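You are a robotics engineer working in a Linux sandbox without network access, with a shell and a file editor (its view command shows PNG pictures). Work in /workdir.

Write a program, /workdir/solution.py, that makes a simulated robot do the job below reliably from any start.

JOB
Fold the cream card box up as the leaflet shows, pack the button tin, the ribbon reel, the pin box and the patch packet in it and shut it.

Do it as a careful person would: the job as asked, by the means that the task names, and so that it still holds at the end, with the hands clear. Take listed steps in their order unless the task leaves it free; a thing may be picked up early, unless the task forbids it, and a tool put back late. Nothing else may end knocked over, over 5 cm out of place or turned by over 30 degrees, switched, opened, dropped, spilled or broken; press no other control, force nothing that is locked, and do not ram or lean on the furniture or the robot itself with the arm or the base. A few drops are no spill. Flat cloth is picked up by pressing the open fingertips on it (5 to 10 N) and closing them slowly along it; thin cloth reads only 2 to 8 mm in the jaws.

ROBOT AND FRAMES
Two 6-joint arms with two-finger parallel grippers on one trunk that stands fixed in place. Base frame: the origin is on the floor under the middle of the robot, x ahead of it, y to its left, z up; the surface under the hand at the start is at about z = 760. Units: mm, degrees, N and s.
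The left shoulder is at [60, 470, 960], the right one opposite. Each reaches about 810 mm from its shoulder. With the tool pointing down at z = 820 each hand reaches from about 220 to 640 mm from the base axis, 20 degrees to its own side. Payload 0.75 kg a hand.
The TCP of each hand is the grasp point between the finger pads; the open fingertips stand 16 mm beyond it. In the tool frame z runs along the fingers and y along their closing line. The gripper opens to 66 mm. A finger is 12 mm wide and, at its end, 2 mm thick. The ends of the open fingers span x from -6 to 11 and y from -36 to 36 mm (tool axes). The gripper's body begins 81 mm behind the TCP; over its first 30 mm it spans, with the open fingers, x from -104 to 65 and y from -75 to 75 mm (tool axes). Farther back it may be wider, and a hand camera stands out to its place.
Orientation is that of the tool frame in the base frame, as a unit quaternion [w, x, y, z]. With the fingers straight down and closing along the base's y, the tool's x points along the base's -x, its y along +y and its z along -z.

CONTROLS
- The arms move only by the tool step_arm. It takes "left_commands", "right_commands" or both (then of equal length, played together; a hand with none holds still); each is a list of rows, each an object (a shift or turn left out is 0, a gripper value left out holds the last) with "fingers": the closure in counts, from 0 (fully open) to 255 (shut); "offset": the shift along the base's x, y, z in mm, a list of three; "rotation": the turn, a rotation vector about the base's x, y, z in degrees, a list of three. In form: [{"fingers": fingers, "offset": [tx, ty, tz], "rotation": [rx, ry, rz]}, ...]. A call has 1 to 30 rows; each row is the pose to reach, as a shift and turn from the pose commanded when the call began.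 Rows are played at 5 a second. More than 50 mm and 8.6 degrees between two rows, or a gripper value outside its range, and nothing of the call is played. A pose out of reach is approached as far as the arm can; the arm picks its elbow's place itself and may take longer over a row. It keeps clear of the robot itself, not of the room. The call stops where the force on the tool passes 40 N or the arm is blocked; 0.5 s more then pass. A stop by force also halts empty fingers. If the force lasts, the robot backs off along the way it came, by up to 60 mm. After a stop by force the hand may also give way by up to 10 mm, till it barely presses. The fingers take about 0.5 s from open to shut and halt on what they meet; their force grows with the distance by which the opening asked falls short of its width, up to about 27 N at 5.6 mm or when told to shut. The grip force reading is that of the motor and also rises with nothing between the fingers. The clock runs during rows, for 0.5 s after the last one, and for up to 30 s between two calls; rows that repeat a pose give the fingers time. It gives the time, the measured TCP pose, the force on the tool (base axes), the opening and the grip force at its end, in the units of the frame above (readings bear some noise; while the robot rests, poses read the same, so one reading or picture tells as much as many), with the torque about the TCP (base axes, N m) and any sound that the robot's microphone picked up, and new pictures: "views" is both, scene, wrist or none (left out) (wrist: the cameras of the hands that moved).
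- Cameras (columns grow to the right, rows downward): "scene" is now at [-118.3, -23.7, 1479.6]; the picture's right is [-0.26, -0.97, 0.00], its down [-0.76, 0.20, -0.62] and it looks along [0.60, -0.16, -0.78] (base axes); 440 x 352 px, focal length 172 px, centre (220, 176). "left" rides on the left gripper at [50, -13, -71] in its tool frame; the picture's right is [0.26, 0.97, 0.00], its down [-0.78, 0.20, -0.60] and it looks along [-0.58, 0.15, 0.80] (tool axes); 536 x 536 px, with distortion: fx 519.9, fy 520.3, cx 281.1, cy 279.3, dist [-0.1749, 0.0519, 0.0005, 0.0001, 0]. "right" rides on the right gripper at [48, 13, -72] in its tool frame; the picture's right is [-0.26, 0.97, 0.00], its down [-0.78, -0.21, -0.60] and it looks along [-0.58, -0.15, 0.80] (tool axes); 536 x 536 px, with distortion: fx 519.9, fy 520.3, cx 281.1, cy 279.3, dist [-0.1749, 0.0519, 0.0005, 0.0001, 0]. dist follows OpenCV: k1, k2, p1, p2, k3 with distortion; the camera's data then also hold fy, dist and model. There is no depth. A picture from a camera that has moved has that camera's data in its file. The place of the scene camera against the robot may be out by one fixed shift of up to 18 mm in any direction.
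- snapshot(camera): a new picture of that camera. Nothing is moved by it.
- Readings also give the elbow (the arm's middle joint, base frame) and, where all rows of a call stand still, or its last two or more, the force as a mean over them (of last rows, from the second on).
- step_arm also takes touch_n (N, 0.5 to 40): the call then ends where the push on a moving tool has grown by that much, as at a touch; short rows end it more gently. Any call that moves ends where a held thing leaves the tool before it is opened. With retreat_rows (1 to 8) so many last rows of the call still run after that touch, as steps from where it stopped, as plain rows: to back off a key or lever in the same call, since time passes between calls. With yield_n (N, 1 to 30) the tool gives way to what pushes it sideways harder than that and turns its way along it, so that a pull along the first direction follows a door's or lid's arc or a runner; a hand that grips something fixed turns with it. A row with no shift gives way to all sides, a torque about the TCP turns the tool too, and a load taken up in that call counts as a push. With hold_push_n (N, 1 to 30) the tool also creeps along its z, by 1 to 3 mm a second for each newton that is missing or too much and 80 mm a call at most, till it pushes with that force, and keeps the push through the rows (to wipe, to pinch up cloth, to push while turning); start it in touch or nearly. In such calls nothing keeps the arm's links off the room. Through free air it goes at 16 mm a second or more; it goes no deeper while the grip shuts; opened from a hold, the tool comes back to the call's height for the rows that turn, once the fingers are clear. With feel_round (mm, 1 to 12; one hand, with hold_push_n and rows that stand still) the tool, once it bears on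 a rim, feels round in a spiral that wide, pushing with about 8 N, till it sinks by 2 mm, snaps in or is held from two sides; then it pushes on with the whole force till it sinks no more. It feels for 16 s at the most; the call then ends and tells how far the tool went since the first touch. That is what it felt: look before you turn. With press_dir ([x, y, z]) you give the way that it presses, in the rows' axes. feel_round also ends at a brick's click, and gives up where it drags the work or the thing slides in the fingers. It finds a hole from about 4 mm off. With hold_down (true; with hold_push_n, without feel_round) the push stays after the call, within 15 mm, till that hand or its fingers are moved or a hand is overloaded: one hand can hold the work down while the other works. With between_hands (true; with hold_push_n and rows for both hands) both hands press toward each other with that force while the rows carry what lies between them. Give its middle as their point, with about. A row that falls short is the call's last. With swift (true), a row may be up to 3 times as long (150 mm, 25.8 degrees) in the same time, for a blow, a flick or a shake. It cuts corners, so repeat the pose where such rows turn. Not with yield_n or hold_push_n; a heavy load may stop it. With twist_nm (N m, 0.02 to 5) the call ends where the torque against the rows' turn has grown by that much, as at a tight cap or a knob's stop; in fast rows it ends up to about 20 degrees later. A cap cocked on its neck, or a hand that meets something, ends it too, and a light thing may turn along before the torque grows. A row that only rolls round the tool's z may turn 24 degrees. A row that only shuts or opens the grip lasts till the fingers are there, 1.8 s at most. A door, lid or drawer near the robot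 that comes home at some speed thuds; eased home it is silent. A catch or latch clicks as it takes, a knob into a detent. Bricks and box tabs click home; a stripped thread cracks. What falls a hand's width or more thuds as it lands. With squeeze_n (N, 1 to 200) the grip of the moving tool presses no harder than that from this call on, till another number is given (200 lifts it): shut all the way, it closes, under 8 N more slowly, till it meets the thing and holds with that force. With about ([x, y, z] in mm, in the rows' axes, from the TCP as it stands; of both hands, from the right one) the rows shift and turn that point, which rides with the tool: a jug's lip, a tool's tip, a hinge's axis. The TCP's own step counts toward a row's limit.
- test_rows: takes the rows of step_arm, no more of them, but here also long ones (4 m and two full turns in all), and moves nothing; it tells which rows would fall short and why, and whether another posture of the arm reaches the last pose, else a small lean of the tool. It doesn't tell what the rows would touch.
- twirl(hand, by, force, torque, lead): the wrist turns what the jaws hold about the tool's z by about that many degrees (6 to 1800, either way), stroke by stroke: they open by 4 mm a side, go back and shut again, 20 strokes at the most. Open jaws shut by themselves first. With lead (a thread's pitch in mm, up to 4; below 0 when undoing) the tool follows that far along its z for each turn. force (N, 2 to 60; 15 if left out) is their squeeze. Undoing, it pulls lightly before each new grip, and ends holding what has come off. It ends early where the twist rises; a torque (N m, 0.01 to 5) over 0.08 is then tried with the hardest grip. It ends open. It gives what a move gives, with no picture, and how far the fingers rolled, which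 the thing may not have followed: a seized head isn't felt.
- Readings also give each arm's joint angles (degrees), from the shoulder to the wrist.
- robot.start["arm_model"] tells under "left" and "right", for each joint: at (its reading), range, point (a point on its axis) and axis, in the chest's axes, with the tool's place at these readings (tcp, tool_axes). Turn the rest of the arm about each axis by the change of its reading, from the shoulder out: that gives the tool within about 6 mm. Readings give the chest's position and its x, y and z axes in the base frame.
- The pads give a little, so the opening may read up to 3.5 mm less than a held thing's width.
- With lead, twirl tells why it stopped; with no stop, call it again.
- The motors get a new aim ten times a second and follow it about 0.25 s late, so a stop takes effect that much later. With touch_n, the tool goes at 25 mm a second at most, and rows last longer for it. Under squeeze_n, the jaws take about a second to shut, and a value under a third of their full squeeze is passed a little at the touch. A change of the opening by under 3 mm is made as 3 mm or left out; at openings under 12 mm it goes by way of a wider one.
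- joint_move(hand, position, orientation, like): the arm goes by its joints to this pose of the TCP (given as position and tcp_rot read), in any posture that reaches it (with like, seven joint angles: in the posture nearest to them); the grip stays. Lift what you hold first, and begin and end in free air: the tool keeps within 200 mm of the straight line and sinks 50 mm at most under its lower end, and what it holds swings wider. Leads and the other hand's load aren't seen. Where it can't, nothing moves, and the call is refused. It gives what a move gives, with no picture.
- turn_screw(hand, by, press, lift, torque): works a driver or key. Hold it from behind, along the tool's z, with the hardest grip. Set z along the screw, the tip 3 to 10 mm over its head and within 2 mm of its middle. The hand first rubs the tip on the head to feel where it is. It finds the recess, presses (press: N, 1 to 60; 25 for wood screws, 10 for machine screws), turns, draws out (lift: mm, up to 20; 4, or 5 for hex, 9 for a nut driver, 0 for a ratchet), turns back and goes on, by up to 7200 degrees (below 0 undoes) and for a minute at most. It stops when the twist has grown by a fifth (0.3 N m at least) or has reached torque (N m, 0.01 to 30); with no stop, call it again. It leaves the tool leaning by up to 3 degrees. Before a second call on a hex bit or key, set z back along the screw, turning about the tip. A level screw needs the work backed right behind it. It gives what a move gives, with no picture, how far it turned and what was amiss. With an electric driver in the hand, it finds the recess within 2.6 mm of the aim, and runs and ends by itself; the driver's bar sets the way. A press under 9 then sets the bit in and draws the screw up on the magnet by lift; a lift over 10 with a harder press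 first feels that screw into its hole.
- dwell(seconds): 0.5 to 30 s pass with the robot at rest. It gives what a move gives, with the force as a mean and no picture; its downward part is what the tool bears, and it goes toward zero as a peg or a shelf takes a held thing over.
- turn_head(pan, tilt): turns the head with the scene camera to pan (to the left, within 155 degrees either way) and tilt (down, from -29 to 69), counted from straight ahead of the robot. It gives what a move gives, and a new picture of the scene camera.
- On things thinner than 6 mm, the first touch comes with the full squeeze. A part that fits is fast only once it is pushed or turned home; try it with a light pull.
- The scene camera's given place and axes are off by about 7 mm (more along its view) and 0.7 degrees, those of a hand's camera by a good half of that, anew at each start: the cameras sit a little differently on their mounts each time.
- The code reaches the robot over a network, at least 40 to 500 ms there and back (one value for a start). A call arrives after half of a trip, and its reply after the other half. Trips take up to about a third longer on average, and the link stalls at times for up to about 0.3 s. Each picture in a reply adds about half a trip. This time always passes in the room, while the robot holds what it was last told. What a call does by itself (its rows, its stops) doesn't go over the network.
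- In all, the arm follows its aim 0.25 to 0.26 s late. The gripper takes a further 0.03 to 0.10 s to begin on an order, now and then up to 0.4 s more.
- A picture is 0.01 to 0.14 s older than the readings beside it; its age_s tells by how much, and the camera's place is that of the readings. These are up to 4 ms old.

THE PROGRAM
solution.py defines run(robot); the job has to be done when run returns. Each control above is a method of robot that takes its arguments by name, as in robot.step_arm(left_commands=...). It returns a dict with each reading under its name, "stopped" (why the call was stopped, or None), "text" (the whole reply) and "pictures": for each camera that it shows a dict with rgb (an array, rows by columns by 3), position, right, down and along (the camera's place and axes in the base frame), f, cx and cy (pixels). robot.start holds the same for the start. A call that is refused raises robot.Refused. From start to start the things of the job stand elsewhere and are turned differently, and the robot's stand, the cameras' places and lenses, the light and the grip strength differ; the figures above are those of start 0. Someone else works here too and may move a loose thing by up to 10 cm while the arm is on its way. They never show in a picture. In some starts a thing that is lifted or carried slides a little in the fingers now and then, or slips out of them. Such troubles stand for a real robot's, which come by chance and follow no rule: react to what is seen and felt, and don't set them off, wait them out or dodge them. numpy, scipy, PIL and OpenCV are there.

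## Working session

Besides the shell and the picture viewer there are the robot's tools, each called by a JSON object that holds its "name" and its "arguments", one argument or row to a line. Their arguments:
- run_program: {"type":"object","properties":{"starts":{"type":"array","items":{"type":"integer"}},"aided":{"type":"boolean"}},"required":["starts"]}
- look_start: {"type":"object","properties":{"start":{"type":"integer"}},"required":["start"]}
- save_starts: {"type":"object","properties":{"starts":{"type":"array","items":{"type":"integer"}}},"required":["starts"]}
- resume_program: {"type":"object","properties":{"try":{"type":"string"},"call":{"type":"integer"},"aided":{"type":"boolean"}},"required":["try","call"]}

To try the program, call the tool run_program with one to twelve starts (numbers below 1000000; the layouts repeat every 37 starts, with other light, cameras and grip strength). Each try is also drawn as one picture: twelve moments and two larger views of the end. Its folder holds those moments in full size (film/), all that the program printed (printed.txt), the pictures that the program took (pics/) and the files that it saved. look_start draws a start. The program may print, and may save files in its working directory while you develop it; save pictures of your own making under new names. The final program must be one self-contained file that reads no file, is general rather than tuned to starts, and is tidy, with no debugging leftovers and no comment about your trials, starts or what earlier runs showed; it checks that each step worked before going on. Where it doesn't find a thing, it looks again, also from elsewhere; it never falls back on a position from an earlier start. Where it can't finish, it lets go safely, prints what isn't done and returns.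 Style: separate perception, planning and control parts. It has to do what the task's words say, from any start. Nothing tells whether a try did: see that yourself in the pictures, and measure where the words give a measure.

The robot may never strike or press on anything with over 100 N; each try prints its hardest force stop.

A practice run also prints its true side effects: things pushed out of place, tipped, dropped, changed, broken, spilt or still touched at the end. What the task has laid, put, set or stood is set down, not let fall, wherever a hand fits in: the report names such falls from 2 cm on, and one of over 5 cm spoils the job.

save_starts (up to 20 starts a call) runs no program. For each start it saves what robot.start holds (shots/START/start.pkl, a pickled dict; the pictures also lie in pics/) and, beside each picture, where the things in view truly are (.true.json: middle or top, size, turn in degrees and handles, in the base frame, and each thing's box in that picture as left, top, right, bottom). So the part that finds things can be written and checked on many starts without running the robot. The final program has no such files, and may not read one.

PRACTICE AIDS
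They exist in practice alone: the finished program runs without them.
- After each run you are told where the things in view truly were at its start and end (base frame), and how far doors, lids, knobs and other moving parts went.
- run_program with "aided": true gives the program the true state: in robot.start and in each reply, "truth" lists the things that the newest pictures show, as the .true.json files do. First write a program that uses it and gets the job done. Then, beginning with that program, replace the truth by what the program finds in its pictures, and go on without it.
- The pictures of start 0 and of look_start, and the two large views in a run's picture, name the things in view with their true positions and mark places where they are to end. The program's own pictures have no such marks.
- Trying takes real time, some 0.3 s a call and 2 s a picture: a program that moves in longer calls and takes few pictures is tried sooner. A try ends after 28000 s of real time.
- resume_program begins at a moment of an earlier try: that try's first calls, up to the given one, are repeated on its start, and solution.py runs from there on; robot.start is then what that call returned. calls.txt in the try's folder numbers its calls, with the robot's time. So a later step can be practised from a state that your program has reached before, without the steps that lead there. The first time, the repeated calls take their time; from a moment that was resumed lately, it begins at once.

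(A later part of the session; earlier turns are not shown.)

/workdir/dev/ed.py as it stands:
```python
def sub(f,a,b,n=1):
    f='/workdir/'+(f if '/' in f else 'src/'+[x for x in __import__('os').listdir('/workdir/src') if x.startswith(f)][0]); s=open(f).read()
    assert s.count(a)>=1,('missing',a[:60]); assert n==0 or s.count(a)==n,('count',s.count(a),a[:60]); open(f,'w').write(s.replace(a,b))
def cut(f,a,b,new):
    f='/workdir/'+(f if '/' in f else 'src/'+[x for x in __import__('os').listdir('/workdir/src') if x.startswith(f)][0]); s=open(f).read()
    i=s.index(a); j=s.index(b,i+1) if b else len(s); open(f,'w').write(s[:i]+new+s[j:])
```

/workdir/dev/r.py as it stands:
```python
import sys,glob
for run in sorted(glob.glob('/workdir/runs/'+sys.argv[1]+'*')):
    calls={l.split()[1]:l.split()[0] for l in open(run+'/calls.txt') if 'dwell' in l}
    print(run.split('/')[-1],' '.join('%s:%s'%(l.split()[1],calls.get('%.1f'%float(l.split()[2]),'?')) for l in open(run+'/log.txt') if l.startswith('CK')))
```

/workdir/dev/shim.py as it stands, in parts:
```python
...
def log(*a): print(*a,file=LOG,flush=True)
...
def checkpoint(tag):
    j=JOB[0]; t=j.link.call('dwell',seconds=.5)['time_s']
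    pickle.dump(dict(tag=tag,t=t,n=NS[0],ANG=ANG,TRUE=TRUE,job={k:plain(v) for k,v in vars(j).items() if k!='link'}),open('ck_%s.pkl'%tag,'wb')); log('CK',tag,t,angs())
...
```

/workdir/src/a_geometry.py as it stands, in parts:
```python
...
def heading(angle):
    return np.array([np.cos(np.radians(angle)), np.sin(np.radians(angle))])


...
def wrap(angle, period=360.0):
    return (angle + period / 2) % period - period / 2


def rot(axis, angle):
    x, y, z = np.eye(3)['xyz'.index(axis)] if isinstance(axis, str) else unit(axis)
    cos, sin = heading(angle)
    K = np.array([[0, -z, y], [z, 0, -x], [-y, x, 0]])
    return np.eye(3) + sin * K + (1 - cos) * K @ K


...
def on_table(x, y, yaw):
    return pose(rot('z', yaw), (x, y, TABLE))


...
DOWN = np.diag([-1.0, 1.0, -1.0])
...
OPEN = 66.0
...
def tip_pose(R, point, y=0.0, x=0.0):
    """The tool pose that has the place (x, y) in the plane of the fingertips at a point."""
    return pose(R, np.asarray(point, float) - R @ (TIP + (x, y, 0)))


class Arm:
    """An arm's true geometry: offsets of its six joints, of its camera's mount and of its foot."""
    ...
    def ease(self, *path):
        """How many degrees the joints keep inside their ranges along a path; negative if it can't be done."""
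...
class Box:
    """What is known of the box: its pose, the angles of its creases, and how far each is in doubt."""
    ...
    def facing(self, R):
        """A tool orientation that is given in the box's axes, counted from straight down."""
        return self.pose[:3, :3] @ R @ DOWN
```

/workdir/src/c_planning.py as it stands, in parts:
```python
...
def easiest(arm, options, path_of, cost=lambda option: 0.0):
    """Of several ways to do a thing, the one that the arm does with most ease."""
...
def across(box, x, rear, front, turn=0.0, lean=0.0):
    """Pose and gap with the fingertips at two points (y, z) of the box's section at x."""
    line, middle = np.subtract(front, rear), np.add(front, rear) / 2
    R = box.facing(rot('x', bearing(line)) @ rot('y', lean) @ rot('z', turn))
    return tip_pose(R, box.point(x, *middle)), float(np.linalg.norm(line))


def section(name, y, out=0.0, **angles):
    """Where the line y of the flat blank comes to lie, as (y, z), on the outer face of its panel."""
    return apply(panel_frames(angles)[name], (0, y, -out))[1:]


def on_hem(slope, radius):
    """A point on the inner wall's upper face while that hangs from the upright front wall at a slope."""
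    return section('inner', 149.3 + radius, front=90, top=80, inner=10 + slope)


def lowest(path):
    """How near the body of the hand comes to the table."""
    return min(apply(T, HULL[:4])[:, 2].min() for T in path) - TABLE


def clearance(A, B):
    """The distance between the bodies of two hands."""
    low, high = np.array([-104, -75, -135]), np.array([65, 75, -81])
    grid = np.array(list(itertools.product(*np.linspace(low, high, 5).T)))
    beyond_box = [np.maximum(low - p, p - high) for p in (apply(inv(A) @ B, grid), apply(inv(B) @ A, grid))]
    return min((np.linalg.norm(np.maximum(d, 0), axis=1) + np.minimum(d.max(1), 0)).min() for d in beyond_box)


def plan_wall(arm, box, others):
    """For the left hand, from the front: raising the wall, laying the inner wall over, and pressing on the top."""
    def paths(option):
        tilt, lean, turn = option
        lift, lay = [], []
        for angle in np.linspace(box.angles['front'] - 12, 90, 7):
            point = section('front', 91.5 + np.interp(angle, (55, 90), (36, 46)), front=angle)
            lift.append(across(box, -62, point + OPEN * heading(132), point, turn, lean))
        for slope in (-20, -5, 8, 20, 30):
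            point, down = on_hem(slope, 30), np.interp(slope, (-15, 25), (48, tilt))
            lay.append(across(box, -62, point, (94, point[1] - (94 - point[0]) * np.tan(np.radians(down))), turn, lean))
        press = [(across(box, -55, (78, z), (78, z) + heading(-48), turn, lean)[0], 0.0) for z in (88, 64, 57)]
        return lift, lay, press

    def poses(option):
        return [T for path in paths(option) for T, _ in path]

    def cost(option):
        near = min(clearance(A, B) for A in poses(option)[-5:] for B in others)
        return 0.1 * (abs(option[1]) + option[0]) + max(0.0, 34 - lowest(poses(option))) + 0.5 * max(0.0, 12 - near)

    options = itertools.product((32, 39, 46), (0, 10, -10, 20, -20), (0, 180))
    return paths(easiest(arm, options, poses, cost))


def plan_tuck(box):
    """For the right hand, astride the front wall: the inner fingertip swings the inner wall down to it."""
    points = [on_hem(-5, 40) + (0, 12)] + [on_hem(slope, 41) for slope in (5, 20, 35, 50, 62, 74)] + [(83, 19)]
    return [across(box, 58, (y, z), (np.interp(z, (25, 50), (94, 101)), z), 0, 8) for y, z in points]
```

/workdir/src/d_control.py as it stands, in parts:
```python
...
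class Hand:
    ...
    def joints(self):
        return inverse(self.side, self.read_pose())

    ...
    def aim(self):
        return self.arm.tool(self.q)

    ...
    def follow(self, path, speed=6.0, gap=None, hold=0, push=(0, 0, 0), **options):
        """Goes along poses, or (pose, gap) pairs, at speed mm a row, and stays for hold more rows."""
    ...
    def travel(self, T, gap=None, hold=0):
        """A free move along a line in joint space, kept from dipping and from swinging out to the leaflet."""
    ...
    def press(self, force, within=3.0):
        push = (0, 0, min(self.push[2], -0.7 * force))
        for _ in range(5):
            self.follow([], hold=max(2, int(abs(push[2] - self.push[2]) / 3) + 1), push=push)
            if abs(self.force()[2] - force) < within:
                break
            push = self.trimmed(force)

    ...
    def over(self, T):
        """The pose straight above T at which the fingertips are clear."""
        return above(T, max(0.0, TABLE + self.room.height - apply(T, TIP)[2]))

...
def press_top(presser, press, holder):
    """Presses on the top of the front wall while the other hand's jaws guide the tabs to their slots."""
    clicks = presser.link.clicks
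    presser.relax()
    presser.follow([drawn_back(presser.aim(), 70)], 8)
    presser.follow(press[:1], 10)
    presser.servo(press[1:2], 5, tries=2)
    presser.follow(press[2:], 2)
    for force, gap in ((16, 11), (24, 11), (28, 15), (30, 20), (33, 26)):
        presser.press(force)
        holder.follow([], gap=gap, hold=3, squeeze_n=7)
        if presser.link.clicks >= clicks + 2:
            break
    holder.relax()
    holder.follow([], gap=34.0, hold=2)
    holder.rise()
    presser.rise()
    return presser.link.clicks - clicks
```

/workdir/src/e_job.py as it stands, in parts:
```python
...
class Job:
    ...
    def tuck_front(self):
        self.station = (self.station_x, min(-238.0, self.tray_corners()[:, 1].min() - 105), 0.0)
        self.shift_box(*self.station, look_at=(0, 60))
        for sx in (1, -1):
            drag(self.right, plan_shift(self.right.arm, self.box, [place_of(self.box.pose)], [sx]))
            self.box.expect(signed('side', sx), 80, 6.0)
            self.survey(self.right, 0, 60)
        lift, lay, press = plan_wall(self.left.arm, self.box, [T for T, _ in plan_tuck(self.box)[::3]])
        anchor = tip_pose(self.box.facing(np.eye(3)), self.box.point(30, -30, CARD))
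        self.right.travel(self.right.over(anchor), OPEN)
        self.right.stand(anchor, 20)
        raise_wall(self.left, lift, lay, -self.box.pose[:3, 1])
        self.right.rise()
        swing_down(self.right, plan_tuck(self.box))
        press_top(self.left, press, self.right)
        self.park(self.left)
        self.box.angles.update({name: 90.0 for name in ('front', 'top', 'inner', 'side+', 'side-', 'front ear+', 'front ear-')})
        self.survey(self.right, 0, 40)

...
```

```bash
cd /workdir; cat src/a_geometry.py; cat dev/b.sh; ls dev; cat dev/x1.py
```

```text
"""Folds the cream card box up, packs the four things from the tray in it and shuts it.

The file has five parts: geometry and models, perception, planning, control, and the job itself.
Poses are 4 x 4 matrices in the base frame; lengths are in mm, angles in degrees, forces in N.
"""
import itertools
import re

import cv2
import numpy as np
from scipy.optimize import least_squares
from scipy.spatial.transform import Rotation

TABLE = 760.0


class Unfinished(Exception):
    """A step of the job could not be brought about."""


# ======================================================================================
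# Geometry
# ======================================================================================

def unit(v):
    v = np.asarray(v, float)
    return v / np.linalg.norm(v)


def heading(angle):
    return np.array([np.cos(np.radians(angle)), np.sin(np.radians(angle))])


def bearing(v):
    return float(np.degrees(np.arctan2(v[1], v[0])))


def wrap(angle, period=360.0):
    return (angle + period / 2) % period - period / 2


def rot(axis, angle):
    x, y, z = np.eye(3)['xyz'.index(axis)] if isinstance(axis, str) else unit(axis)
    cos, sin = heading(angle)
    K = np.array([[0, -z, y], [z, 0, -x], [-y, x, 0]])
    return np.eye(3) + sin * K + (1 - cos) * K @ K


def rotvec(R):
    return Rotation.from_matrix(R).as_rotvec(degrees=True)


def from_rotvec(v):
    size = np.linalg.norm(v)
    return rot(v, size) if size > 1e-12 else np.eye(3)


def ortho(R):
    u, _, vt = np.linalg.svd(R)
    return u @ vt


def pose(R, p):
    T = np.eye(4)
    T[:3, :3] = R
    T[:3, 3] = p
    return T


def shift(x, y, z):
    return pose(np.eye(3), (x, y, z))


def inv(T):
    return pose(T[:3, :3].T, -T[:3, :3].T @ T[:3, 3])


def apply(T, points):
    return np.asarray(points, float) @ T[:3, :3].T + T[:3, 3]


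def turn_about(axis, point, angle):
    R = rot(axis, angle)
    return pose(R, point - R @ np.asarray(point, float))


def twist(x, about=np.zeros(3)):
    """The small motion x = (rotation vector, shift), turning about a point."""
    R = from_rotvec(x[:3])
    return pose(R, about - R @ about + x[3:6])


def apart(A, B):
    """Distance and angle between two poses."""
    return np.linalg.norm(B[:3, 3] - A[:3, 3]), np.linalg.norm(rotvec(B[:3, :3] @ A[:3, :3].T))


def blend(A, B, t):
    R = from_rotvec(t * rotvec(B[:3, :3] @ A[:3, :3].T)) @ A[:3, :3]
    return pose(R, A[:3, 3] + t * (B[:3, 3] - A[:3, 3]))


def above(T, height):
    return shift(0, 0, height) @ T


def drawn_back(T, length):
    return T @ shift(0, 0, -length)


def on_table(x, y, yaw):
    return pose(rot('z', yaw), (x, y, TABLE))


def place_of(T):
    return np.array([T[0, 3], T[1, 3], bearing(T[:2, 0])])


def inside(polygon, x, y):
    within = np.zeros(np.shape(x), bool)
    for (x0, y0), (x1, y1) in zip(polygon, polygon[1:] + polygon[:1]):
        if y0 != y1:
            within ^= ((y0 > y) != (y1 > y)) & (x < x0 + (y - y0) * (x1 - x0) / (y1 - y0))
    return within


# ======================================================================================
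# Model of the arms
# ======================================================================================

DOWN = np.diag([-1.0, 1.0, -1.0])
TIP = np.array([2.9, 0.0, 16.7])  # midway between the fingertips, in the tool frame
OPEN = 66.0
SHOULDER = {'left': np.array([60.0, 470.0, 960.0]), 'right': np.array([60.0, -470.0, 960.0])}
AXES = 'zyyzyz'
LINKS = ((0, 0, 0), (59.5, 0, 300), (0, 0, 200), (0, 0, 100), (0, 0, 104.8), (0, 0, 95.1))
MASSES = ((1, (20, 0, 200), 0.8), (2, (0, 0, 100), 0.33), (3, (0, 0, 60), 0.4),
          (4, (0, 0, 45), 0.12), (5, (-15, 0, 15), 0.75))
# Joint ranges, narrowed so as to keep off the stretched elbow and the straight wrist.
RANGES = np.array([[-170, 170], [-100, 66], [24, 168], [-168, 168], [19, 121], [-168, 168]], float)
SAG = np.array([0.14, 0.14, 0.13, 0.3, 0.28, 0.3])  # degrees per N m of weight
COMPLIANCE = np.array([0.2, 0.18, 0.2, 0.4, 0.4, 0.5])  # degrees per N m of push
MOUNT = {
    'right': pose(ortho(np.array([[-0.2565, 0.9665, 0], [-0.776, -0.206, -0.596], [-0.576, -0.153, 0.803]]).T),
                  (48.6, 13.3, -73.4)),
    'left': pose(ortho(np.array([[0.2565, 0.9665, 0], [-0.776, 0.206, -0.596], [-0.576, 0.153, 0.803]]).T),
                 (48.8, -13.2, -72.4))}


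def joint_frames(side, q):
    """The frames of the six joints, and that of the tool."""
    T = shift(*SHOULDER[side])
    chain = []
    for axis, angle, link in zip(AXES, q, LINKS):
        T = T @ pose(rot(axis, angle), (0, 0, 0))
        chain.append(T)
        T = T @ shift(*link)
    return chain + [T]


def forward(side, q):
    return joint_frames(side, q)[-1]


def inverse(side, T):
    """Joint angles for a tool pose with the elbow up, or None out of reach."""
    wrist = T[:3, 3] - 199.9 * T[:3, 2] - SHOULDER[side]
    upper, fore, crook = np.hypot(59.5, 300), 300.0, bearing((300, 59.5))
    cos = (wrist @ wrist - upper ** 2 - fore ** 2) / (2 * upper * fore)
    if abs(cos) > 1:
        return None
    bend = np.degrees(np.arccos(cos))
    q1 = bearing(wrist)
    q2 = bearing((wrist[2], np.hypot(*wrist[:2]))) - bearing((upper, 0) + fore * heading(bend)) - crook
    q3 = bend + crook
    M = (rot('z', q1) @ rot('y', q2 + q3)).T @ T[:3, :3]
    q5 = np.degrees(np.arccos(np.clip(M[2, 2], -1, 1)))
    return np.array([q1, q2, q3, bearing(M[:2, 2]), q5, bearing((-M[2, 0], M[2, 1]))])


def torques(chain, point, force, joints=6):
    """What a force at a point asks of the first joints, in N m."""
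    result = np.zeros(6)
    for j, frame in enumerate(chain[:joints]):
        result[j] = frame[:3, 'xyz'.index(AXES[j])] @ np.cross(point - frame[:3, 3], force) / 1000
    return result


def weight_torques(chain):
    return sum(torques(chain, apply(chain[k], centre), (0, 0, -9.81 * mass), k + 1) for k, centre, mass in MASSES)


def finger_points(sign, gap):
    """Points on the edges of one finger, in the tool frame."""
    return np.array([(x, sign * (gap / 2 + y), TIP[2] - h) for h in np.linspace(0, 62, 12)
                     for x, y in ((-2 - 0.41 * h, 0.12 * h), (7.8 + 0.41 * h, 0.12 * h),
                                  (7.8 + 0.25 * h, 1.3 + 0.43 * h), (-2 - 0.25 * h, 1.3 + 0.43 * h))])


def tip_pose(R, point, y=0.0, x=0.0):
    """The tool pose that has the place (x, y) in the plane of the fingertips at a point."""
    return pose(R, np.asarray(point, float) - R @ (TIP + (x, y, 0)))


class Arm:
    """An arm's true geometry: offsets of its six joints, of its camera's mount and of its foot."""

    def __init__(self, side):
        self.side = side
        self.offsets = np.zeros(18)
        self.calibrated = False

    def foot(self):
        return twist(self.offsets[12:], SHOULDER[self.side])

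    def mount(self):
        return MOUNT[self.side] @ twist(self.offsets[6:12])

    def tool(self, q):
        return self.foot() @ forward(self.side, q + self.offsets[:6])

    def camera(self, q):
        return self.tool(q) @ self.mount()

    def joints(self, T):
        q = inverse(self.side, inv(self.foot()) @ T)
        return None if q is None else q - self.offsets[:6]

    def ease(self, *path):
        """How many degrees the joints keep inside their ranges along a path; negative if it can't be done."""
        Q = [self.joints(T) for T in path]
        if any(q is None for q in Q):
            return -999.0
        Q = np.array(Q)
        if len(Q) > 1 and np.abs(np.diff(Q, axis=0)).max() > 150:
            return -500.0
        return float(min((Q - RANGES[:, 0]).min(), (RANGES[:, 1] - Q).min()))


# ======================================================================================
# Model of the box
# ======================================================================================
# Box frame: origin under the middle of the floor, y toward the front wall, z up.
# '+' names the panels on the side of +x, which lies away from the robot.

CARD = 3.0


def mirrored(points):
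    return [(-x, y) for x, y in points][::-1]


def symmetric(points):
    return points + mirrored(points)


SIDE = [(96.5, -88.4), (147.3, -88.4), (147.3, 88.4), (96.5, 88.4)]
FRONT_EAR = [(99.6, 88.4), (145.6, 88.4), (145.6, 127.5), (135.4, 148), (99.6, 148)]
BACK_EAR = [(99.6, -146), (135.4, -146), (145.6, -126.7), (145.6, -88.4), (99.6, -88.4)]
WING = [(91.5, -309.4), (135.1, -291.8), (135, -195.4), (127.5, -180), (118.5, -166), (109, -156),
        (100, -150), (91.5, -148.5)]
SLOT = [(35, 82.6), (35, 87), (71.2, 87), (71.2, 82.6)]
# name: parent, middle of the crease, direction away from the parent, outline in the flat blank
PANELS = {
    'floor': (None, None, None, symmetric([(96.5, -91.5), (96.5, 91.5)])),
    'side+': ('floor', (96.5, 0), (1, 0), SIDE),
    'side-': ('floor', (-96.5, 0), (-1, 0), mirrored(SIDE)),
    'front ear+': ('side+', (122, 88.4), (0, 1), FRONT_EAR),
    'front ear-': ('side-', (-122, 88.4), (0, 1), mirrored(FRONT_EAR)),
    'back ear+': ('side+', (122, -88.4), (0, -1), BACK_EAR),
    'back ear-': ('side-', (-122, -88.4), (0, -1), mirrored(BACK_EAR)),
    'front': ('floor', (0, 91.5), (0, 1), symmetric([(97.5, 91.5), (97.5, 142.6)])),
    'top': ('front', (0, 142.6), (0, 1), symmetric([(94, 142.6), (94, 149.3)])),
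    'inner': ('top', (0, 149.3), (0, 1),
              symmetric([(94, 149.3), (91.6, 198.4), (71, 198.4), (69, 201.3), (38, 201.3), (36, 198.4)])),
    'back': ('floor', (0, -91.5), (0, -1), symmetric([(96.5, -142.7), (96.5, -91.5)])),
    'lid': ('back', (0, -142.7), (0, -1), symmetric([(92.9, -316), (92.9, -142.7)])),
    'wing+': ('lid', (91.5, -230), (1, 0), WING),
    'wing-': ('lid', (-91.5, -230), (-1, 0), mirrored(WING)),
    'flap': ('lid', (0, -316), (0, -1), symmetric([(75.1, -358.6), (87.5, -316)]))}
NAMES = list(PANELS)
HINGES = NAMES[1:]


def signed(name, sign):
    return name + ('+' if sign > 0 else '-')


def panel_frames(angles):
    """For each panel, the motion that takes it from the flat blank to its folded place."""
    frames = {'floor': np.eye(4)}
    for name in HINGES:
        parent, (x, y), (dx, dy), _ = PANELS[name]
        angle = angles.get(name, 0.0)
        frames[name] = frames[parent] @ turn_about((dy, -dx, 0), (x, y, CARD / 2), angle) if angle else frames[parent]
    return frames


def rest_angle(reached):
    """Where a crease springs back to from the farthest angle that it was bent to."""
    return max(0.0, 0.6 * (reached - 14))


class Box:
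    """What is known of the box: its pose, the angles of its creases, and how far each is in doubt."""

    def __init__(self, T, angles=None, doubt=None):
        self.pose = T
        self.angles = {**dict.fromkeys(HINGES, 0.0), **(angles or {})}
        self.doubt = dict(doubt or {})

    def expect(self, name, angle, doubt=8.0):
        self.angles[name] = float(angle)
        self.doubt[name] = doubt

    def point(self, x, y, z):
        return apply(self.pose, (x, y, z))

    def facing(self, R):
        """A tool orientation that is given in the box's axes, counted from straight down."""
        return self.pose[:3, :3] @ R @ DOWN
#!/bin/bash
cd /workdir; cat src/[a-e]_*.py dev/shim.py "$@" > solution.py; python3 -m py_compile solution.py
006_start19.pkl
006_start21.pkl
an1.py
an2.py
b.sh
cache_395_300_1001.pkl
cal1.py
cal2.py
calL19.pkl
ck
control.py
core.py
devtools.py
e1.py
e10.py
e11.py
e12.py
e13.py
e14.py
e15.py
e16.py
e17.py
e18.py
e19.py
e2.py
e20.py
e21.py
e22.py
e23.py
e24.py
e25.py
e26.py
e27.py
e3.py
e4.py
e5.py
e6.py
e7.py
e8.py
e9.py
ed.py
ev.py
fing.py
fold.py
fold_old.py
hinges.py
lay.py
lib.py
lid.py
m.py
p1.py
r.py
reach.py
rect0.py
rect1.py
resume.txt
sc.py
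sc2.py
shim.py
t1.py
t2.py
t3.py
t4.py
t5.py
t6.py
t7.py
t8.py
vision.py
vt.py
x1.py
def setup(job):
    job.station=None; job.box.angles.update(front=50,top=7,inner=69); job.box.doubt.update(front=3,top=2,inner=4)
    OPT['trace']=1; OPT['keys']=['side-','side+','front ear-','front ear+','front','top','inner']
    f=globals()['raise_wall']
    def rw(*a): checkpoint('anchored'); OPT['cams']=('scene',); f(*a)
    globals()['raise_wall']=rw
```

```bash
cd /workdir; cat > dev/x1.py <<'E'
def setup(job):
    job.station=(410.,-345.,0.); OPT['before']='tuck_front'
    OPT['trace']=1; OPT['keys']=['front','top','inner']
E
dev/b.sh dev/x1.py; grep -n "station\|CK" runs/062_start12/log.txt | head; tail -30 runs/062_start12/log.txt | cut -c1-160
```

```text
2:CK find_work 67.1 
24:CK fold_sides 400.7 fe-=-16 s-=83 be-=-16 fe+=-10 s+=82 be+=-11
29:CK fold_ears 518.6 fe-=78 s-=71 be-=76 fe+=74 s+=70 be+=77
42:CK crease_hem 678.3 fe-=79 s-=72 top=6 inner=83 be-=75 fe+=74 s+=74 be+=76
50:CK crease_front 784.0 fe-=79 s-=74 front=50 top=7 inner=69 be-=75 fe+=74 s+=74 be+=76
  bend 75->162 d45 lean -16
 t399 r v33 [389 -349 2] [6 -2 -0] 0.80/298 s+=82(-0 0.9) fe-=-16(+10 0.1) be-=-16(+8 0.0)
CK fold_sides 400.7 fe-=-16 s-=83 be-=-16 fe+=-10 s+=82 be+=-11
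 t430 r v34 [389 -351 2] [7 -4 -1] 0.82/306 fe-=-16(+10 0.0) be+=77(-0 0.7) be-=-16(+15 0.9)
 t459 r v35 [388 -353 2] [5 -3 -0] 0.80/264 fe+=75(+0 0.9) fe-=-16(+8 0.4) be-=-16(+15 0.0)
 t487 r v36 [384 -358 2] [4 -5 -0] 0.78/260 fe-=79(+0 0.8) be-=-16(+15 0.0)
 t517 r v37 [381 -355 2] [6 -5 -1] 0.78/273 be-=76(+0 0.6)
CK fold_ears 518.6 fe-=78 s-=71 be-=76 fe+=74 s+=70 be+=77
 t521 r v38 [381 -352 2] [6 -2 -1] 0.78/204 
  bend 0->45 d4 lean 0
 t552 r v39 [356 -366 1] [6 -3 -1] 0.80/292 top=-0(-2 0.8)
  STOP stopped in row 8 (right hand): the force on the tool passed its limit at 40 N (the reading
  bend -2->28 d4 lean 0
 t586 r v40 [357 -374 2] [7 -5 -0] 0.81/272 top=3(+5 1.0) inner=13(-8 1.0)
  bend 9->59 d4 lean 0
 t616 r v41 [354 -374 2] [6 -4 -1] 0.81/304 top=5(+20 0.8) inner=25(-20 0.8)
  bend 25->85 d11 lean 0
 t644 r v42 [353 -375 2] [6 -4 -1] 0.76/372 top=6(+33 0.7) inner=40(-35 0.7)
  bend 39->149 d20 lean 0
 t674 r v43 [350 -374 2] [4 -4 -1] 0.79/338 top=6(+71 0.9) inner=83(-77 0.9)
CK crease_hem 678.3 fe-=79 s-=72 top=6 inner=83 be-=75 fe+=74 s+=74 be+=76
 t679 r v44 [352 -374 2] [6 -4 -1] 0.70/398 top=6(+69 0.7) inner=83(-74 0.7)
  bend 0->55 d6 lean 0
 t717 r v46(x2) [352 -377 2] [7 -3 -1] 0.79/394 front=19(-8 0.7) top=6(+70 0.8) inner=84(-67 0.8)
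  bend 11->66 d7 lean 0
 t749 r v47 [350 -379 3] [6 -4 -0] 0.80/350 front=34(-6 0.7) top=6(+67 0.7) inner=82(-65 0.7)
  bend 28->84 d14 lean 0
 t780 r v48 [351 -376 2] [7 -0 -1] 0.76/316 front=50(-10 0.6) top=7(+67 0.8) inner=69(-52 0.8)
CK crease_front 784.0 fe-=79 s-=74 front=50 top=7 inner=69 be-=75 fe+=74 s+=74 be+=76
END 784.0 fe-=79 s-=74 front=50 top=7 inner=69 be-=75 fe+=74 s+=74 be+=76
```

{"name": "resume_program", "arguments": {
  "try": "062_start12",
  "call": 280,
  "aided": true
}}

```text
start 12: the program ran to its end; ended at 811 s after 165 calls; force stops 0; side effects: none; picture: runs/067_start12/film.png
truly, at the start (base frame, mm): cream card box middle [510.0, -403.0, 761.0], turned -179.0 degrees; button tin middle [482.0, -32.0, 774.0], turned 145.0 degrees; cream card box inside top [510.0, -404.0, 763.0], turned -179.0 degrees; ribbon reel middle [461.0, 87.0, 774.0], turned 145.0 degrees; pin box middle [412.0, 17.0, 773.0], turned 145.0 degrees; patch packet middle [531.0, 38.0, 774.0], turned 145.0 degrees; cream card box right front ear middle [386.0, -286.0, 761.0], turned to -0.0 degrees (shut 90.0, open 0.0); cream card box right side middle [388.0, -404.0, 761.0], turned to 0.0 degrees (shut 90.0, open 0.0); wooden tray middle [472.0, 28.0, 766.0], turned 145.0 degrees; cream card box front wall middle [508.0, -285.0, 761.0], turned to -0.0 degrees (shut 90.0, open 0.0); cream card box wall top middle [508.0, -256.0, 761.0], turned to 0.0 degrees (shut 90.0, open 0.0); cream card box inner wall middle [508.0, -228.0, 761.0], turned to 0.0 degrees (shut 90.0, open 0.0); cream card box right back ear middle [389.0, -521.0, 761.0], turned to 0.0 degrees (shut 90.0, open 0.0); blue shorts middle [419.0, 291.0, 791.0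], its own corners (two of the hem, then the upper outer ends) [[370.0, 307.0, 761.0], [412.0, 191.0, 761.0], [453.0, 240.0, 761.0], [450.0, 285.0, 761.0]], the middle of its top edge [512.0, 321.0, 765.0], 26% lying open; cream card box back wall middle [511.0, -520.0, 761.0], turned to -0.0 degrees (shut 90.0, open 0.0); cream card box left front ear middle [630.0, -284.0, 761.0], turned to -0.0 degrees (shut 90.0, open 0.0)
truly, at the end (base frame, mm): cream card box middle [401.0, -352.0, 762.0], turned -179.0 degrees; button tin middle [482.0, -32.0, 774.0], turned 145.0 degrees; cream card box inside top [401.0, -353.0, 763.0], turned -179.0 degrees; ribbon reel middle [461.0, 87.0, 774.0], turned 145.0 degrees; pin box middle [412.0, 17.0, 773.0], turned 145.0 degrees; patch packet middle [531.0, 38.0, 774.0], turned 145.0 degrees; cream card box inner wall middle [398.0, -226.0, 821.0], turned to 69.8 degrees (shut 90.0, open 0.0); cream card box right front ear middle [323.0, -260.0, 794.0], turned to 80.0 degrees (shut 90.0, open 0.0); cream card box wall top middle [397.0, -218.0, 796.0], turned to 7.3 degrees (shut 90.0, open 0.0); cream card box front wall middle [398.0, -240.0, 777.0], turned to 38.5 degrees (shut 90.0, open 0.0); cream card box left front ear middle [476.0, -254.0, 795.0], turned to 74.5 degrees (shut 90.0, open 0.0); cream card box right side middle [298.0, -354.0, 786.0], turned to 75.3 degrees (shut 90.0, open 0.0); blue shorts middle [419.0, 291.0, 791.0], its own corners (two of the hem, then the upper outer ends) [[370.0, 307.0, 761.0], [412.0, 191.0, 761.0], [453.0, 240.0, 761.0], [450.0, 285.0, 761.0]], the middle of its top edge [512.0, 321.0, 765.0], 26% lying open; cream card box left side middle [505.0, -349.0, 786.0], turned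 to 71.5 degrees (shut 90.0, open 0.0); cream card box right back ear middle [327.0, -449.0, 793.0], turned to 75.9 degrees (shut 90.0, open 0.0); cream card box left back ear middle [481.0, -445.0, 794.0], turned to 76.4 degrees (shut 90.0, open 0.0)
truly, parts that move: cream card box right front ear turns from 90 (shut) to 0 (open) degrees: -0 at the start, -40.2 to 151.1 on the way, 80 at the end; cream card box right side turns from 90 (shut) to 0 (open) degrees: 0 at the start, 0 to 152.3 on the way, 75.3 at the end; cream card box front wall turns from 90 (shut) to 0 (open) degrees: -0 at the start, -1.1 to 100 on the way, 38.5 at the end; cream card box wall top turns from 90 (shut) to 0 (open) degrees: 0 at the start, 0 to 18.9 on the way, 7.3 at the end; cream card box inner wall turns from 90 (shut) to 0 (open) degrees: 0 at the start, 0 to 144.1 on the way, 69.8 at the end; cream card box right back ear turns from 90 (shut) to 0 (open) degrees: 0 at the start, -40.2 to 145 on the way, 75.9 at the end; cream card box back wall turns from 90 (shut) to 0 (open) degrees: -0 at the start, -0.5 to 0.1 on the way, -0 at the end; cream card box left front ear turns from 90 (shut) to 0 (open) degrees: -0 at the start, -29.5 to 144 on the way, 74.5 at the end
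```

```bash
cd /workdir; cut -c1-150 runs/067_start12/log.txt | head -60
```

```text
RESUME /workdir/runs/062_start12/ck_fold_ears.pkl
 t521 r v38 [381 -352 2] [6 -2 -1] 0.80/204 
   s1 r [-67 11 35] [-68 11 35] F [-2 -0 0] g1.8/33 [23 10 -2] 
 t535 r v39 [409 -344 -1] [6 -2 -1] 0.73/194 s-=84(-13 0.2)
   s1 r [-0 141 13] [-0 207 6] F [-2 -2 1] g65.8/0 [-7 2 1] 
   p-5 r [0 143 7] [-0 207 -0] F [-3 -3 10] g65.2/0 [-7 2 1] 
   s8 r [-2 136 6] [-2 202 -0] F [4 7 5] g66.0/1 [-7 2 1] 
   p-5 r [-2 135 3] [-3 201 -0] F [4 6 3] g66.0/1 [-7 2 1] 
   p-17 r [-2 134 3] [-3 199 -0] F [3 7 19] g65.0/0 [-7 2 1] 
   p-20 r [-2 134 3] [-3 199 -0] F [1 5 20] g65.0/0 [-7 2 1] 
   p-22 r [-2 134 3] [-3 199 -0] F [3 6 23] g65.0/0 [-7 2 1] 
   p-22 r [-2 134 3] [-3 199 -0] F [1 5 23] g65.0/0 [-7 2 1] 
   p-22 r [-2 134 2] [-3 196 -0] F [3 6 24] g62.0/8 [-7 3 1] 
   p-22 r [-2 134 3] [-3 195 12] F [4 6 20] g61.6/6 [-7 3 1] top=7 inner=7
   p-25 r [-2 134 3] [-3 185 34] F [3 6 22] g59.2/7 [-7 3 1] top=19 inner=22
   p-25 r [-3 134 4] [-3 169 44] F [3 5 15] g53.4/0 [-7 -0 1] top=5 inner=18
   p-22 r [-3 133 4] [-3 170 47] F [2 6 14] g57.0/0 [-7 -0 1] top=5 inner=18
   p-10 r [-4 126 3] [-5 192 2] F [-4 -0 7] g65.8/0 [-8 -7 1] top=5 inner=18
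   p-1 r [1 125 14] [-0 191 13] F [-0 -0 -2] g66.0/0 [-8 -7 1] top=5 inner=18
  bend 0->55 d10 lean 0
 t575 r v40 [405 -355 -1] [4 -4 -1] 0.72/242 s-=84(-12 0.5) top=5(+19 0.8) inner=18(-18 0.8)
   s4 r [-2 132 7] [-1 198 7] F [0 -0 0] g66.0/0 [-4 4 1] top=5 inner=18
   p-17 r [-1 132 3] [-0 198 2] F [1 2 13] g65.8/0 [-4 4 1] top=5 inner=18
   p-23 r [-1 132 2] [-0 198 2] F [1 1 21] g65.8/0 [-4 4 1] top=5 inner=18
   p-25 r [-1 132 2] [-1 198 2] F [2 2 20] g65.6/0 [-4 4 1] top=5 inner=18
   p-27 r [-1 132 2] [-1 198 2] F [2 1 24] g65.6/0 [-4 4 1] top=5 inner=18
   p-27 r [-1 132 3] [-1 193 2] F [2 2 25] g60.6/0 [-4 4 1] top=5 inner=18
   p-27 r [-1 132 3] [-1 193 2] F [2 2 26] g60.2/9 [-4 4 1] top=5 inner=18
   p-26 r [-1 132 3] [-1 188 19] F [2 0 23] g57.4/8 [-4 4 1] top=12 inner=33
   p-26 r [-0 133 4] [-0 177 32] F [1 -1 21] g52.4/5 [-4 4 1] top=16 inner=51
   p-28 r [-1 138 4] [-1 168 39] F [-1 2 14] g46.2/0 [-4 3 1] top=6 inner=31
   p-25 r [-1 138 4] [-1 170 42] F [0 2 16] g50.2/0 [-4 3 1] top=6 inner=31
   p-10 r [-3 132 3] [-4 197 3] F [-2 -2 1] g64.8/0 [-6 -0 1] top=6 inner=31
   p-1 r [1 135 17] [-0 200 16] F [-1 -0 -1] g64.8/0 [-6 -0 1] top=6 inner=31
  bend 24->84 d9 lean 0
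 t612 r v41 [403 -358 -1] [4 -3 -1] 0.70/276 s-=84(-10 0.3) top=6(+31 0.9) inner=31(-31 0.9)
   s2 r [-1 128 8] [-1 193 8] F [1 2 0] g64.8/0 [-4 3 1] top=6 inner=31
   p-17 r [-0 129 3] [-0 193 2] F [1 0 18] g64.4/0 [-4 3 1] top=6 inner=31
   p-21 r [-0 128 3] [-0 193 2] F [1 0 22] g64.6/0 [-4 3 1] top=6 inner=31
   p-22 r [0 129 3] [-0 176 19] F [3 2 21] g50.2/0 [-3 3 1] top=14 inner=53
   p-24 r [0 129 4] [-0 165 30] F [0 0 23] g44.4/0 [-4 4 1] top=18 inner=71
   p-24 r [-0 129 4] [0 149 26] F [1 1 23] g30.0/0 [-4 4 1] top=16 inner=101
   p-25 r [-0 130 4] [0 136 12] F [2 1 26] g10.8/0 [-4 4 1] top=11 inner=139
   p-26 r [-0 130 4] [-0 135 10] F [3 2 28] g8.6/4 [-4 4 1] top=13 inner=144
   p-20 r [-0 130 4] [-0 138 14] F [4 3 18] g13.6/0 [-4 4 1] top=9 inner=131
   p-10 r [-2 128 3] [-2 194 3] F [-2 -0 10] g65.6/0 [-5 2 1] top=7 inner=78
   p-1 r [-4 128 9] [-4 193 9] F [-0 -1 -2] g65.6/0 [-6 2 1] top=7 inner=78
  bend 37->152 d15 lean 0
 t645 r v42 [402 -359 -0] [5 -3 -0] 0.73/293 s-=84(-13 0.7) top=7(+73 0.7) inner=78(-78 0.8)
CK crease_hem 649.3 be-=76 s-=84 fe-=79 be+=77 s+=70 fe+=74 top=7 inner=78
 t650 r v43 [398 -359 -0] [1 -3 -0] 0.76/337 s-=84(-11 0.8) top=7(+74 0.7) inner=78(-78 0.8)
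   s2 r [-84 13 33] [-86 13 33] F [-2 -2 -1] g1.8/33 [6 15 0] top=7 inner=78
 t669 r v44 [413 -343 -0] [9 1 -0] 0.71/287 s-=84(-4 0.6) top=7(+77 0.9) inner=78(-78 0.9)
   s0 r [-0 86 10] [-0 152 7] F [2 3 -2] g65.8/0 [-9 -1 0] top=7 inner=78
   p-17 r [-1 84 3] [-1 149 -0] F [-5 -3 27] g65.0/0 [-9 -1 0] top=7 inner=78
   p-17 r [-1 88 3] [-1 148 -0] F [2 2 23] g60.8/4 [-9 -0 0] top=7 inner=78
   p-17 r [-1 88 3] [-1 146 -0] F [2 3 22] g58.2/6 [-9 -0 0] top=7 inner=81
   p-18 r [-1 88 3] [-1 145 12] F [2 2 22] g57.6/9 [-9 -0 0] front=11 top=9 inner=82
   p-19 r [-1 89 4] [-1 137 33] F [3 4 20] g56.4/8 [-9 -0 0] front=33 top=10 inner=84
   p-21 r [-1 88 4] [-1 125 46] F [-0 -1 24] g56.0/6 [-9 -0 0] front=51 top=11 inner=86
```

```bash
cd /workdir; cat src/[a-e]_*.py > dev/S.py; cat > dev/t9.py <<'E'
from S import *
np.set_printoptions(precision=0,suppress=True,linewidth=200)
L,R=Arm('left'),Arm('right')
for st in ((388,-238),(410,-238),(388,-255),(410,-255)):
    box=Box(on_table(*st,0),dict(front=45))
    print(st)
    for rl in (8,16):
      pts=[on_hem(-5, 40) + (0, 12)] + [on_hem(slope, 41) for slope in (5, 20, 35, 50, 62, 74)] + [(83, 19)]
      tk=[across(box, 58, (y, z), (np.interp(z, (25, 50), (94, 101)), z), 0, rl)[0] for y, z in pts]
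      print(' R lean',rl,'ease',round(R.ease(*tk)))
      res=[]
      for tilt,lean,turn in itertools.product((32,39,46),(0,10,-10,20,-20),(0,180)):
        lay=[]
        for slope in (-20, -5, 8, 20, 30):
            point, down = on_hem(slope, 30), np.interp(slope, (-15, 25), (48, tilt))
            lay.append(across(box, -62, point, (94, point[1] - (94 - point[0]) * np.tan(np.radians(down))), turn, lean)[0])
        e=L.ease(*lay)
        if e>0: res.append((round(min(clearance(A,B) for A in lay[-2:] for B in tk[::2])),round(e),round(lowest(lay)),tilt,lean,turn))
      print('  lay',sorted(res)[::-1][:5])
      res=[]
      for tilt,yaw,turn in itertools.product((30,40,50,60),(0,15,30,45,-15),range(-180,180,30)):
        Rm=box.facing(rot('z',yaw)@rot('x',-tilt)@rot('z',turn))
        P=[tip_pose(Rm,box.point(-50,80,z)) for z in (88,55)]
        e=L.ease(*P)
        if e>6 and lowest(P)>25: res.append((round(min(clearance(A,tk[-1]) for A in P)),round(e),round(lowest(P)),tilt,yaw,turn))
      print('  press',sorted(res)[::-1][:6])
E
cd dev; python3 t9.py
```

```text
(388, -238)
 R lean 8 ease 20
  lay [(10, 8, 52, 39, 0, 180), (10, 8, 35, 46, 0, 180), (10, 5, 55, 32, 0, 180), (-13, 5, 27, 46, 10, 180), (-13, 3, 44, 39, 10, 180)]
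  press [(62, 6, 27, 50, 45, 150), (52, 7, 48, 50, 45, -120), (50, 12, 54, 40, 45, 150), (42, 7, 60, 50, 45, -180), (40, 11, 71, 40, 45, -120), (40, 7, 44, 50, 45, -150)]
 R lean 16 ease 14
  lay [(25, 8, 52, 39, 0, 180), (25, 8, 35, 46, 0, 180), (25, 5, 55, 32, 0, 180), (1, 5, 27, 46, 10, 180), (0, 3, 44, 39, 10, 180)]
  press [(77, 6, 27, 50, 45, 150), (68, 12, 54, 40, 45, 150), (67, 7, 48, 50, 45, -120), (61, 7, 60, 50, 45, -180), (57, 11, 71, 40, 45, -120), (53, 7, 44, 50, 45, -150)]
(410, -238)
 R lean 8 ease 16
  lay [(10, 8, 35, 46, 0, 180), (10, 6, 52, 39, 0, 180), (10, 1, 55, 32, 0, 180), (-13, 2, 27, 46, 10, 180), (-26, 7, 35, 46, 0, 0)]
  press [(50, 10, 54, 40, 45, 150), (40, 9, 71, 40, 45, -120), (35, 10, 46, 40, 45, 120), (31, 10, 54, 40, 30, 150), (27, 9, 82, 40, 45, -180), (26, 9, 68, 40, 45, -150)]
 R lean 16 ease 10
  lay [(25, 8, 35, 46, 0, 180), (25, 6, 52, 39, 0, 180), (25, 1, 55, 32, 0, 180), (1, 2, 27, 46, 10, 180), (-20, 7, 35, 46, 0, 0)]
  press [(68, 10, 54, 40, 45, 150), (57, 9, 71, 40, 45, -120), (48, 10, 46, 40, 45, 120), (47, 9, 82, 40, 45, -180), (45, 10, 54, 40, 30, 150), (43, 10, 61, 40, 45, 90)]
(388, -255)
 R lean 8 ease 22
  lay [(10, 7, 35, 46, 0, 180), (10, 4, 52, 39, 0, 180), (-13, 1, 27, 46, 10, 180), (-26, 6, 35, 46, 0, 0), (-27, 4, 52, 39, 0, 0)]
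  press [(62, 9, 27, 50, 45, 150), (55, 6, 39, 60, 45, -180), (52, 9, 48, 50, 45, -120), (50, 7, 54, 40, 45, 150), (42, 9, 60, 50, 45, -180), (40, 9, 44, 50, 45, -150)]
 R lean 16 ease 16
  lay [(25, 7, 35, 46, 0, 180), (25, 4, 52, 39, 0, 180), (1, 1, 27, 46, 10, 180), (-20, 6, 35, 46, 0, 0), (-20, 4, 52, 39, 0, 0)]
  press [(77, 9, 27, 50, 45, 150), (73, 6, 39, 60, 45, -180), (68, 7, 54, 40, 45, 150), (67, 9, 48, 50, 45, -120), (61, 9, 60, 50, 45, -180), (57, 7, 71, 40, 45, -120)]
(410, -255)
 R lean 8 ease 18
  lay [(10, 4, 35, 46, 0, 180), (10, 1, 52, 39, 0, 180), (-14, 0, 46, 32, -10, 0), (-14, 0, 44, 39, -10, 0), (-14, 0, 27, 46, -10, 0)]
  press [(62, 8, 27, 50, 45, 150), (52, 9, 48, 50, 45, -120), (42, 9, 60, 50, 45, -180), (40, 9, 44, 50, 45, -150), (37, 8, 36, 50, 45, 90), (31, 8, 54, 40, 30, 150)]
 R lean 16 ease 12
  lay [(25, 4, 35, 46, 0, 180), (25, 1, 52, 39, 0, 180), (0, 0, 27, 46, -10, 0), (-1, 0, 46, 32, -10, 0), (-1, 0, 44, 39, -10, 0)]
  press [(77, 8, 27, 50, 45, 150), (67, 9, 48, 50, 45, -120), (61, 9, 60, 50, 45, -180), (55, 8, 36, 50, 45, 90), (53, 9, 44, 50, 45, -150), (46, 8, 44, 50, 45, -30)]
```

```bash
cd /workdir/dev; cat > p1.py <<'E'
from ed import *
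cut('c','def plan_wall','def plan_tuck','''def plan_wall(arm, box, others):
    """For the left hand, from the front: raising the wall, and laying the inner wall over."""
    def paths(option):
        tilt, lean, turn = option
        lift, lay = [], []
        for angle in np.linspace(box.angles['front'] - 12, 90, 7):
            point = section('front', 91.5 + np.interp(angle, (55, 90), (36, 46)), front=angle)
            lift.append(across(box, -62, point + OPEN * heading(132), point, turn, lean))
        for slope in (-20, -5, 8, 20, 30):
            point, down = on_hem(slope, 30), np.interp(slope, (-15, 25), (48, tilt))
            lay.append(across(box, -62, point, (94, point[1] - (94 - point[0]) * np.tan(np.radians(down))), turn, lean))
        return lift, lay

    def poses(option):
        return [T for path in paths(option) for T, _ in path]

    def cost(option):
        near = min(clearance(A, B) for A in poses(option)[-2:] for B in others)
        return (0.1 * (abs(option[1]) + option[0]) + 0.2 * abs(wrap(option[2], 180))
                + max(0.0, 34 - lowest(poses(option))) + 0.5 * max(0.0, 12 - near))

    return paths(easiest(arm, itertools.product((32, 39, 46), (0, 10, -10), (0, 180, 168, -168)), poses, cost))


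def plan_press(arm, box, other):
    """For the left hand: its shut fingers come down aslant across the top of the front wall."""
    def path(option):
        tilt, yaw, turn = option
        R = box.facing(rot('z', yaw) @ rot('x', -tilt) @ rot('z', turn))
        return [tip_pose(R, box.point(-50, 79, z)) for z in (90, 64, 56)]

    def cost(option):
        return (max(0.0, 34 - lowest(path(option))) + 0.5 * max(0.0, 30 - clearance(path(option)[-1], other))
                + 0.02 * abs(arm.joints(path(option)[0]) - arm.joints(start)).max())

    start = box.pose @ tip_pose(rot('x', -40) @ rot('z', 180) @ DOWN, (-62, 90, 60))
    return path(easiest(arm, itertools.product((40, 48), (30, 45), range(-180, 180, 30)), path, cost))


''')
sub('c','''def plan_press(arm, box, other):''','''def plan_press(arm, box, other, q):''')
sub('c','''abs(arm.joints(path(option)[0]) - arm.joints(start)).max())

    start = box.pose @ tip_pose(rot('x', -40) @ rot('z', 180) @ DOWN, (-62, 90, 60))
''','''abs(arm.joints(path(option)[0]) - q).max())

''')
sub('c','z), 0, 8) for y, z','z), 0, 12) for y, z')
sub('d','''    presser.follow(press[:1], 10)
''','''    presser.travel(press[0], 0.0)
''')
sub('e','''lift, lay, press = plan_wall''','''lift, lay = plan_wall''')
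sub('e','''press_top(self.left, press, self.right)''','''press_top(self.left, plan_press(self.left.arm, self.box, self.right.aim(), self.left.q), self.right)''')
E
python3 p1.py; cd ..; cat > dev/x1.py <<'E'
def setup(job):
    OPT['keys']=['side-','side+','front ear-','front ear+','front','top','inner']
    f=globals()['raise_wall']; g=globals()['press_top']
    def rw(*a): checkpoint('anchored'); OPT['trace']=1; OPT['cams']=('scene',); f(*a)
    def pt(*a): checkpoint('swung'); log(g(*a))
    globals()['raise_wall']=rw; globals()['press_top']=pt
    n=globals()['note']
    globals()['note']=lambda h,t,keys=None,cams=(): n(h,t,keys,('scene',) if h.side=='left' else ('right',))
E
dev/b.sh dev/x1.py; python3 dev/r.py 067
```

```text
067_start12 crease_hem:355 crease_front:445
```

{"name": "resume_program", "arguments": {
  "try": "067_start12",
  "call": 445,
  "aided": true
}}

```text
start 12: the program ran to its end; ended at 1030 s after 173 calls; force stops 0; side effects: none; picture: runs/068_start12/film.png
truly, at the start (base frame, mm): cream card box middle [510.0, -403.0, 761.0], turned -179.0 degrees; button tin middle [482.0, -32.0, 774.0], turned 145.0 degrees; cream card box inside top [510.0, -404.0, 763.0], turned -179.0 degrees; ribbon reel middle [461.0, 87.0, 774.0], turned 145.0 degrees; pin box middle [412.0, 17.0, 773.0], turned 145.0 degrees; patch packet middle [531.0, 38.0, 774.0], turned 145.0 degrees; cream card box right front ear middle [386.0, -286.0, 761.0], turned to -0.0 degrees (shut 90.0, open 0.0); cream card box right side middle [388.0, -404.0, 761.0], turned to 0.0 degrees (shut 90.0, open 0.0); wooden tray middle [472.0, 28.0, 766.0], turned 145.0 degrees; cream card box front wall middle [508.0, -285.0, 761.0],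 turned to -0.0 degrees (shut 90.0, open 0.0); cream card box wall top middle [508.0, -256.0, 761.0], turned to 0.0 degrees (shut 90.0, open 0.0); cream card box inner wall middle [508.0, -228.0, 761.0], turned to 0.0 degrees (shut 90.0, open 0.0); cream card box right back ear middle [389.0, -521.0, 761.0], turned to 0.0 degrees (shut 90.0, open 0.0); blue shorts middle [419.0, 291.0, 791.0], its own corners (two of the hem, then the upper outer ends) [[370.0, 307.0, 761.0], [412.0, 191.0, 761.0], [453.0, 240.0, 761.0], [450.0, 285.0, 761.0]], the middle of its top edge [512.0, 321.0, 765.0], 26% lying open; cream card box back wall middle [511.0, -520.0, 761.0], turned to -0.0 degrees (shut 90.0, open 0.0); cream card box left front ear middle [630.0, -284.0, 761.0], turned to -0.0 degrees (shut 90.0, open 0.0)
truly, at the end (base frame, mm): cream card box middle [402.0, -223.0, 762.0], turned 180.0 degrees; button tin middle [482.0, -32.0, 774.0], turned 145.0 degrees; cream card box inside top [402.0, -225.0, 763.0], turned 180.0 degrees; ribbon reel middle [461.0, 87.0, 774.0], turned 145.0 degrees; pin box middle [412.0, 17.0, 773.0], turned 145.0 degrees; patch packet middle [531.0, 38.0, 774.0], turned 145.0 degrees; cream card box inner wall middle [403.0, -123.0, 815.0], turned to 79.0 degrees (shut 90.0, open 0.0); cream card box left front ear middle [474.0, -131.0, 790.0], turned to 81.4 degrees (shut 90.0, open 0.0); cream card box wall top middle [403.0, -99.0, 804.0], turned to 33.2 degrees (shut 90.0, open 0.0); cream card box left side middle [502.0, -224.0, 787.0], turned to 82.7 degrees (shut 90.0, open 0.0); cream card box front wall middle [403.0, -115.0, 781.0], turned to 50.7 degrees (shut 90.0, open 0.0); cream card box left back ear middle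 [474.0, -319.0, 790.0], turned to 76.3 degrees (shut 90.0, open 0.0); cream card box right side middle [303.0, -223.0, 787.0], turned to 84.0 degrees (shut 90.0, open 0.0); wooden tray middle [472.0, 28.0, 766.0], turned 145.0 degrees; cream card box right back ear middle [330.0, -318.0, 790.0], turned to 75.7 degrees (shut 90.0, open 0.0); cream card box back wall middle [402.0, -340.0, 762.0], turned to -0.1 degrees (shut 90.0, open 0.0)
truly, parts that move: cream card box right front ear turns from 90 (shut) to 0 (open) degrees: -0 at the start, -0 to 146.2 on the way, 82.4 at the end; cream card box right side turns from 90 (shut) to 0 (open) degrees: 0 at the start, 0 to 91.7 on the way, 84 at the end; cream card box front wall turns from 90 (shut) to 0 (open) degrees: -0 at the start, -1.1 to 100 on the way, 50.7 at the end; cream card box wall top turns from 90 (shut) to 0 (open) degrees: 0 at the start, 0 to 59.2 on the way, 33.2 at the end; cream card box inner wall turns from 90 (shut) to 0 (open) degrees: 0 at the start, 0 to 144.1 on the way, 79 at the end; cream card box right back ear turns from 90 (shut) to 0 (open) degrees: 0 at the start, 0 to 76.3 on the way, 75.7 at the end; cream card box back wall turns from 90 (shut) to 0 (open) degrees: -0 at the start, -2.6 to 0.9 on the way, -0.1 at the end; cream card box left front ear turns from 90 (shut) to 0 (open) degrees: -0 at the start, -0 to 131.4 on the way, 81.4 at the end
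```

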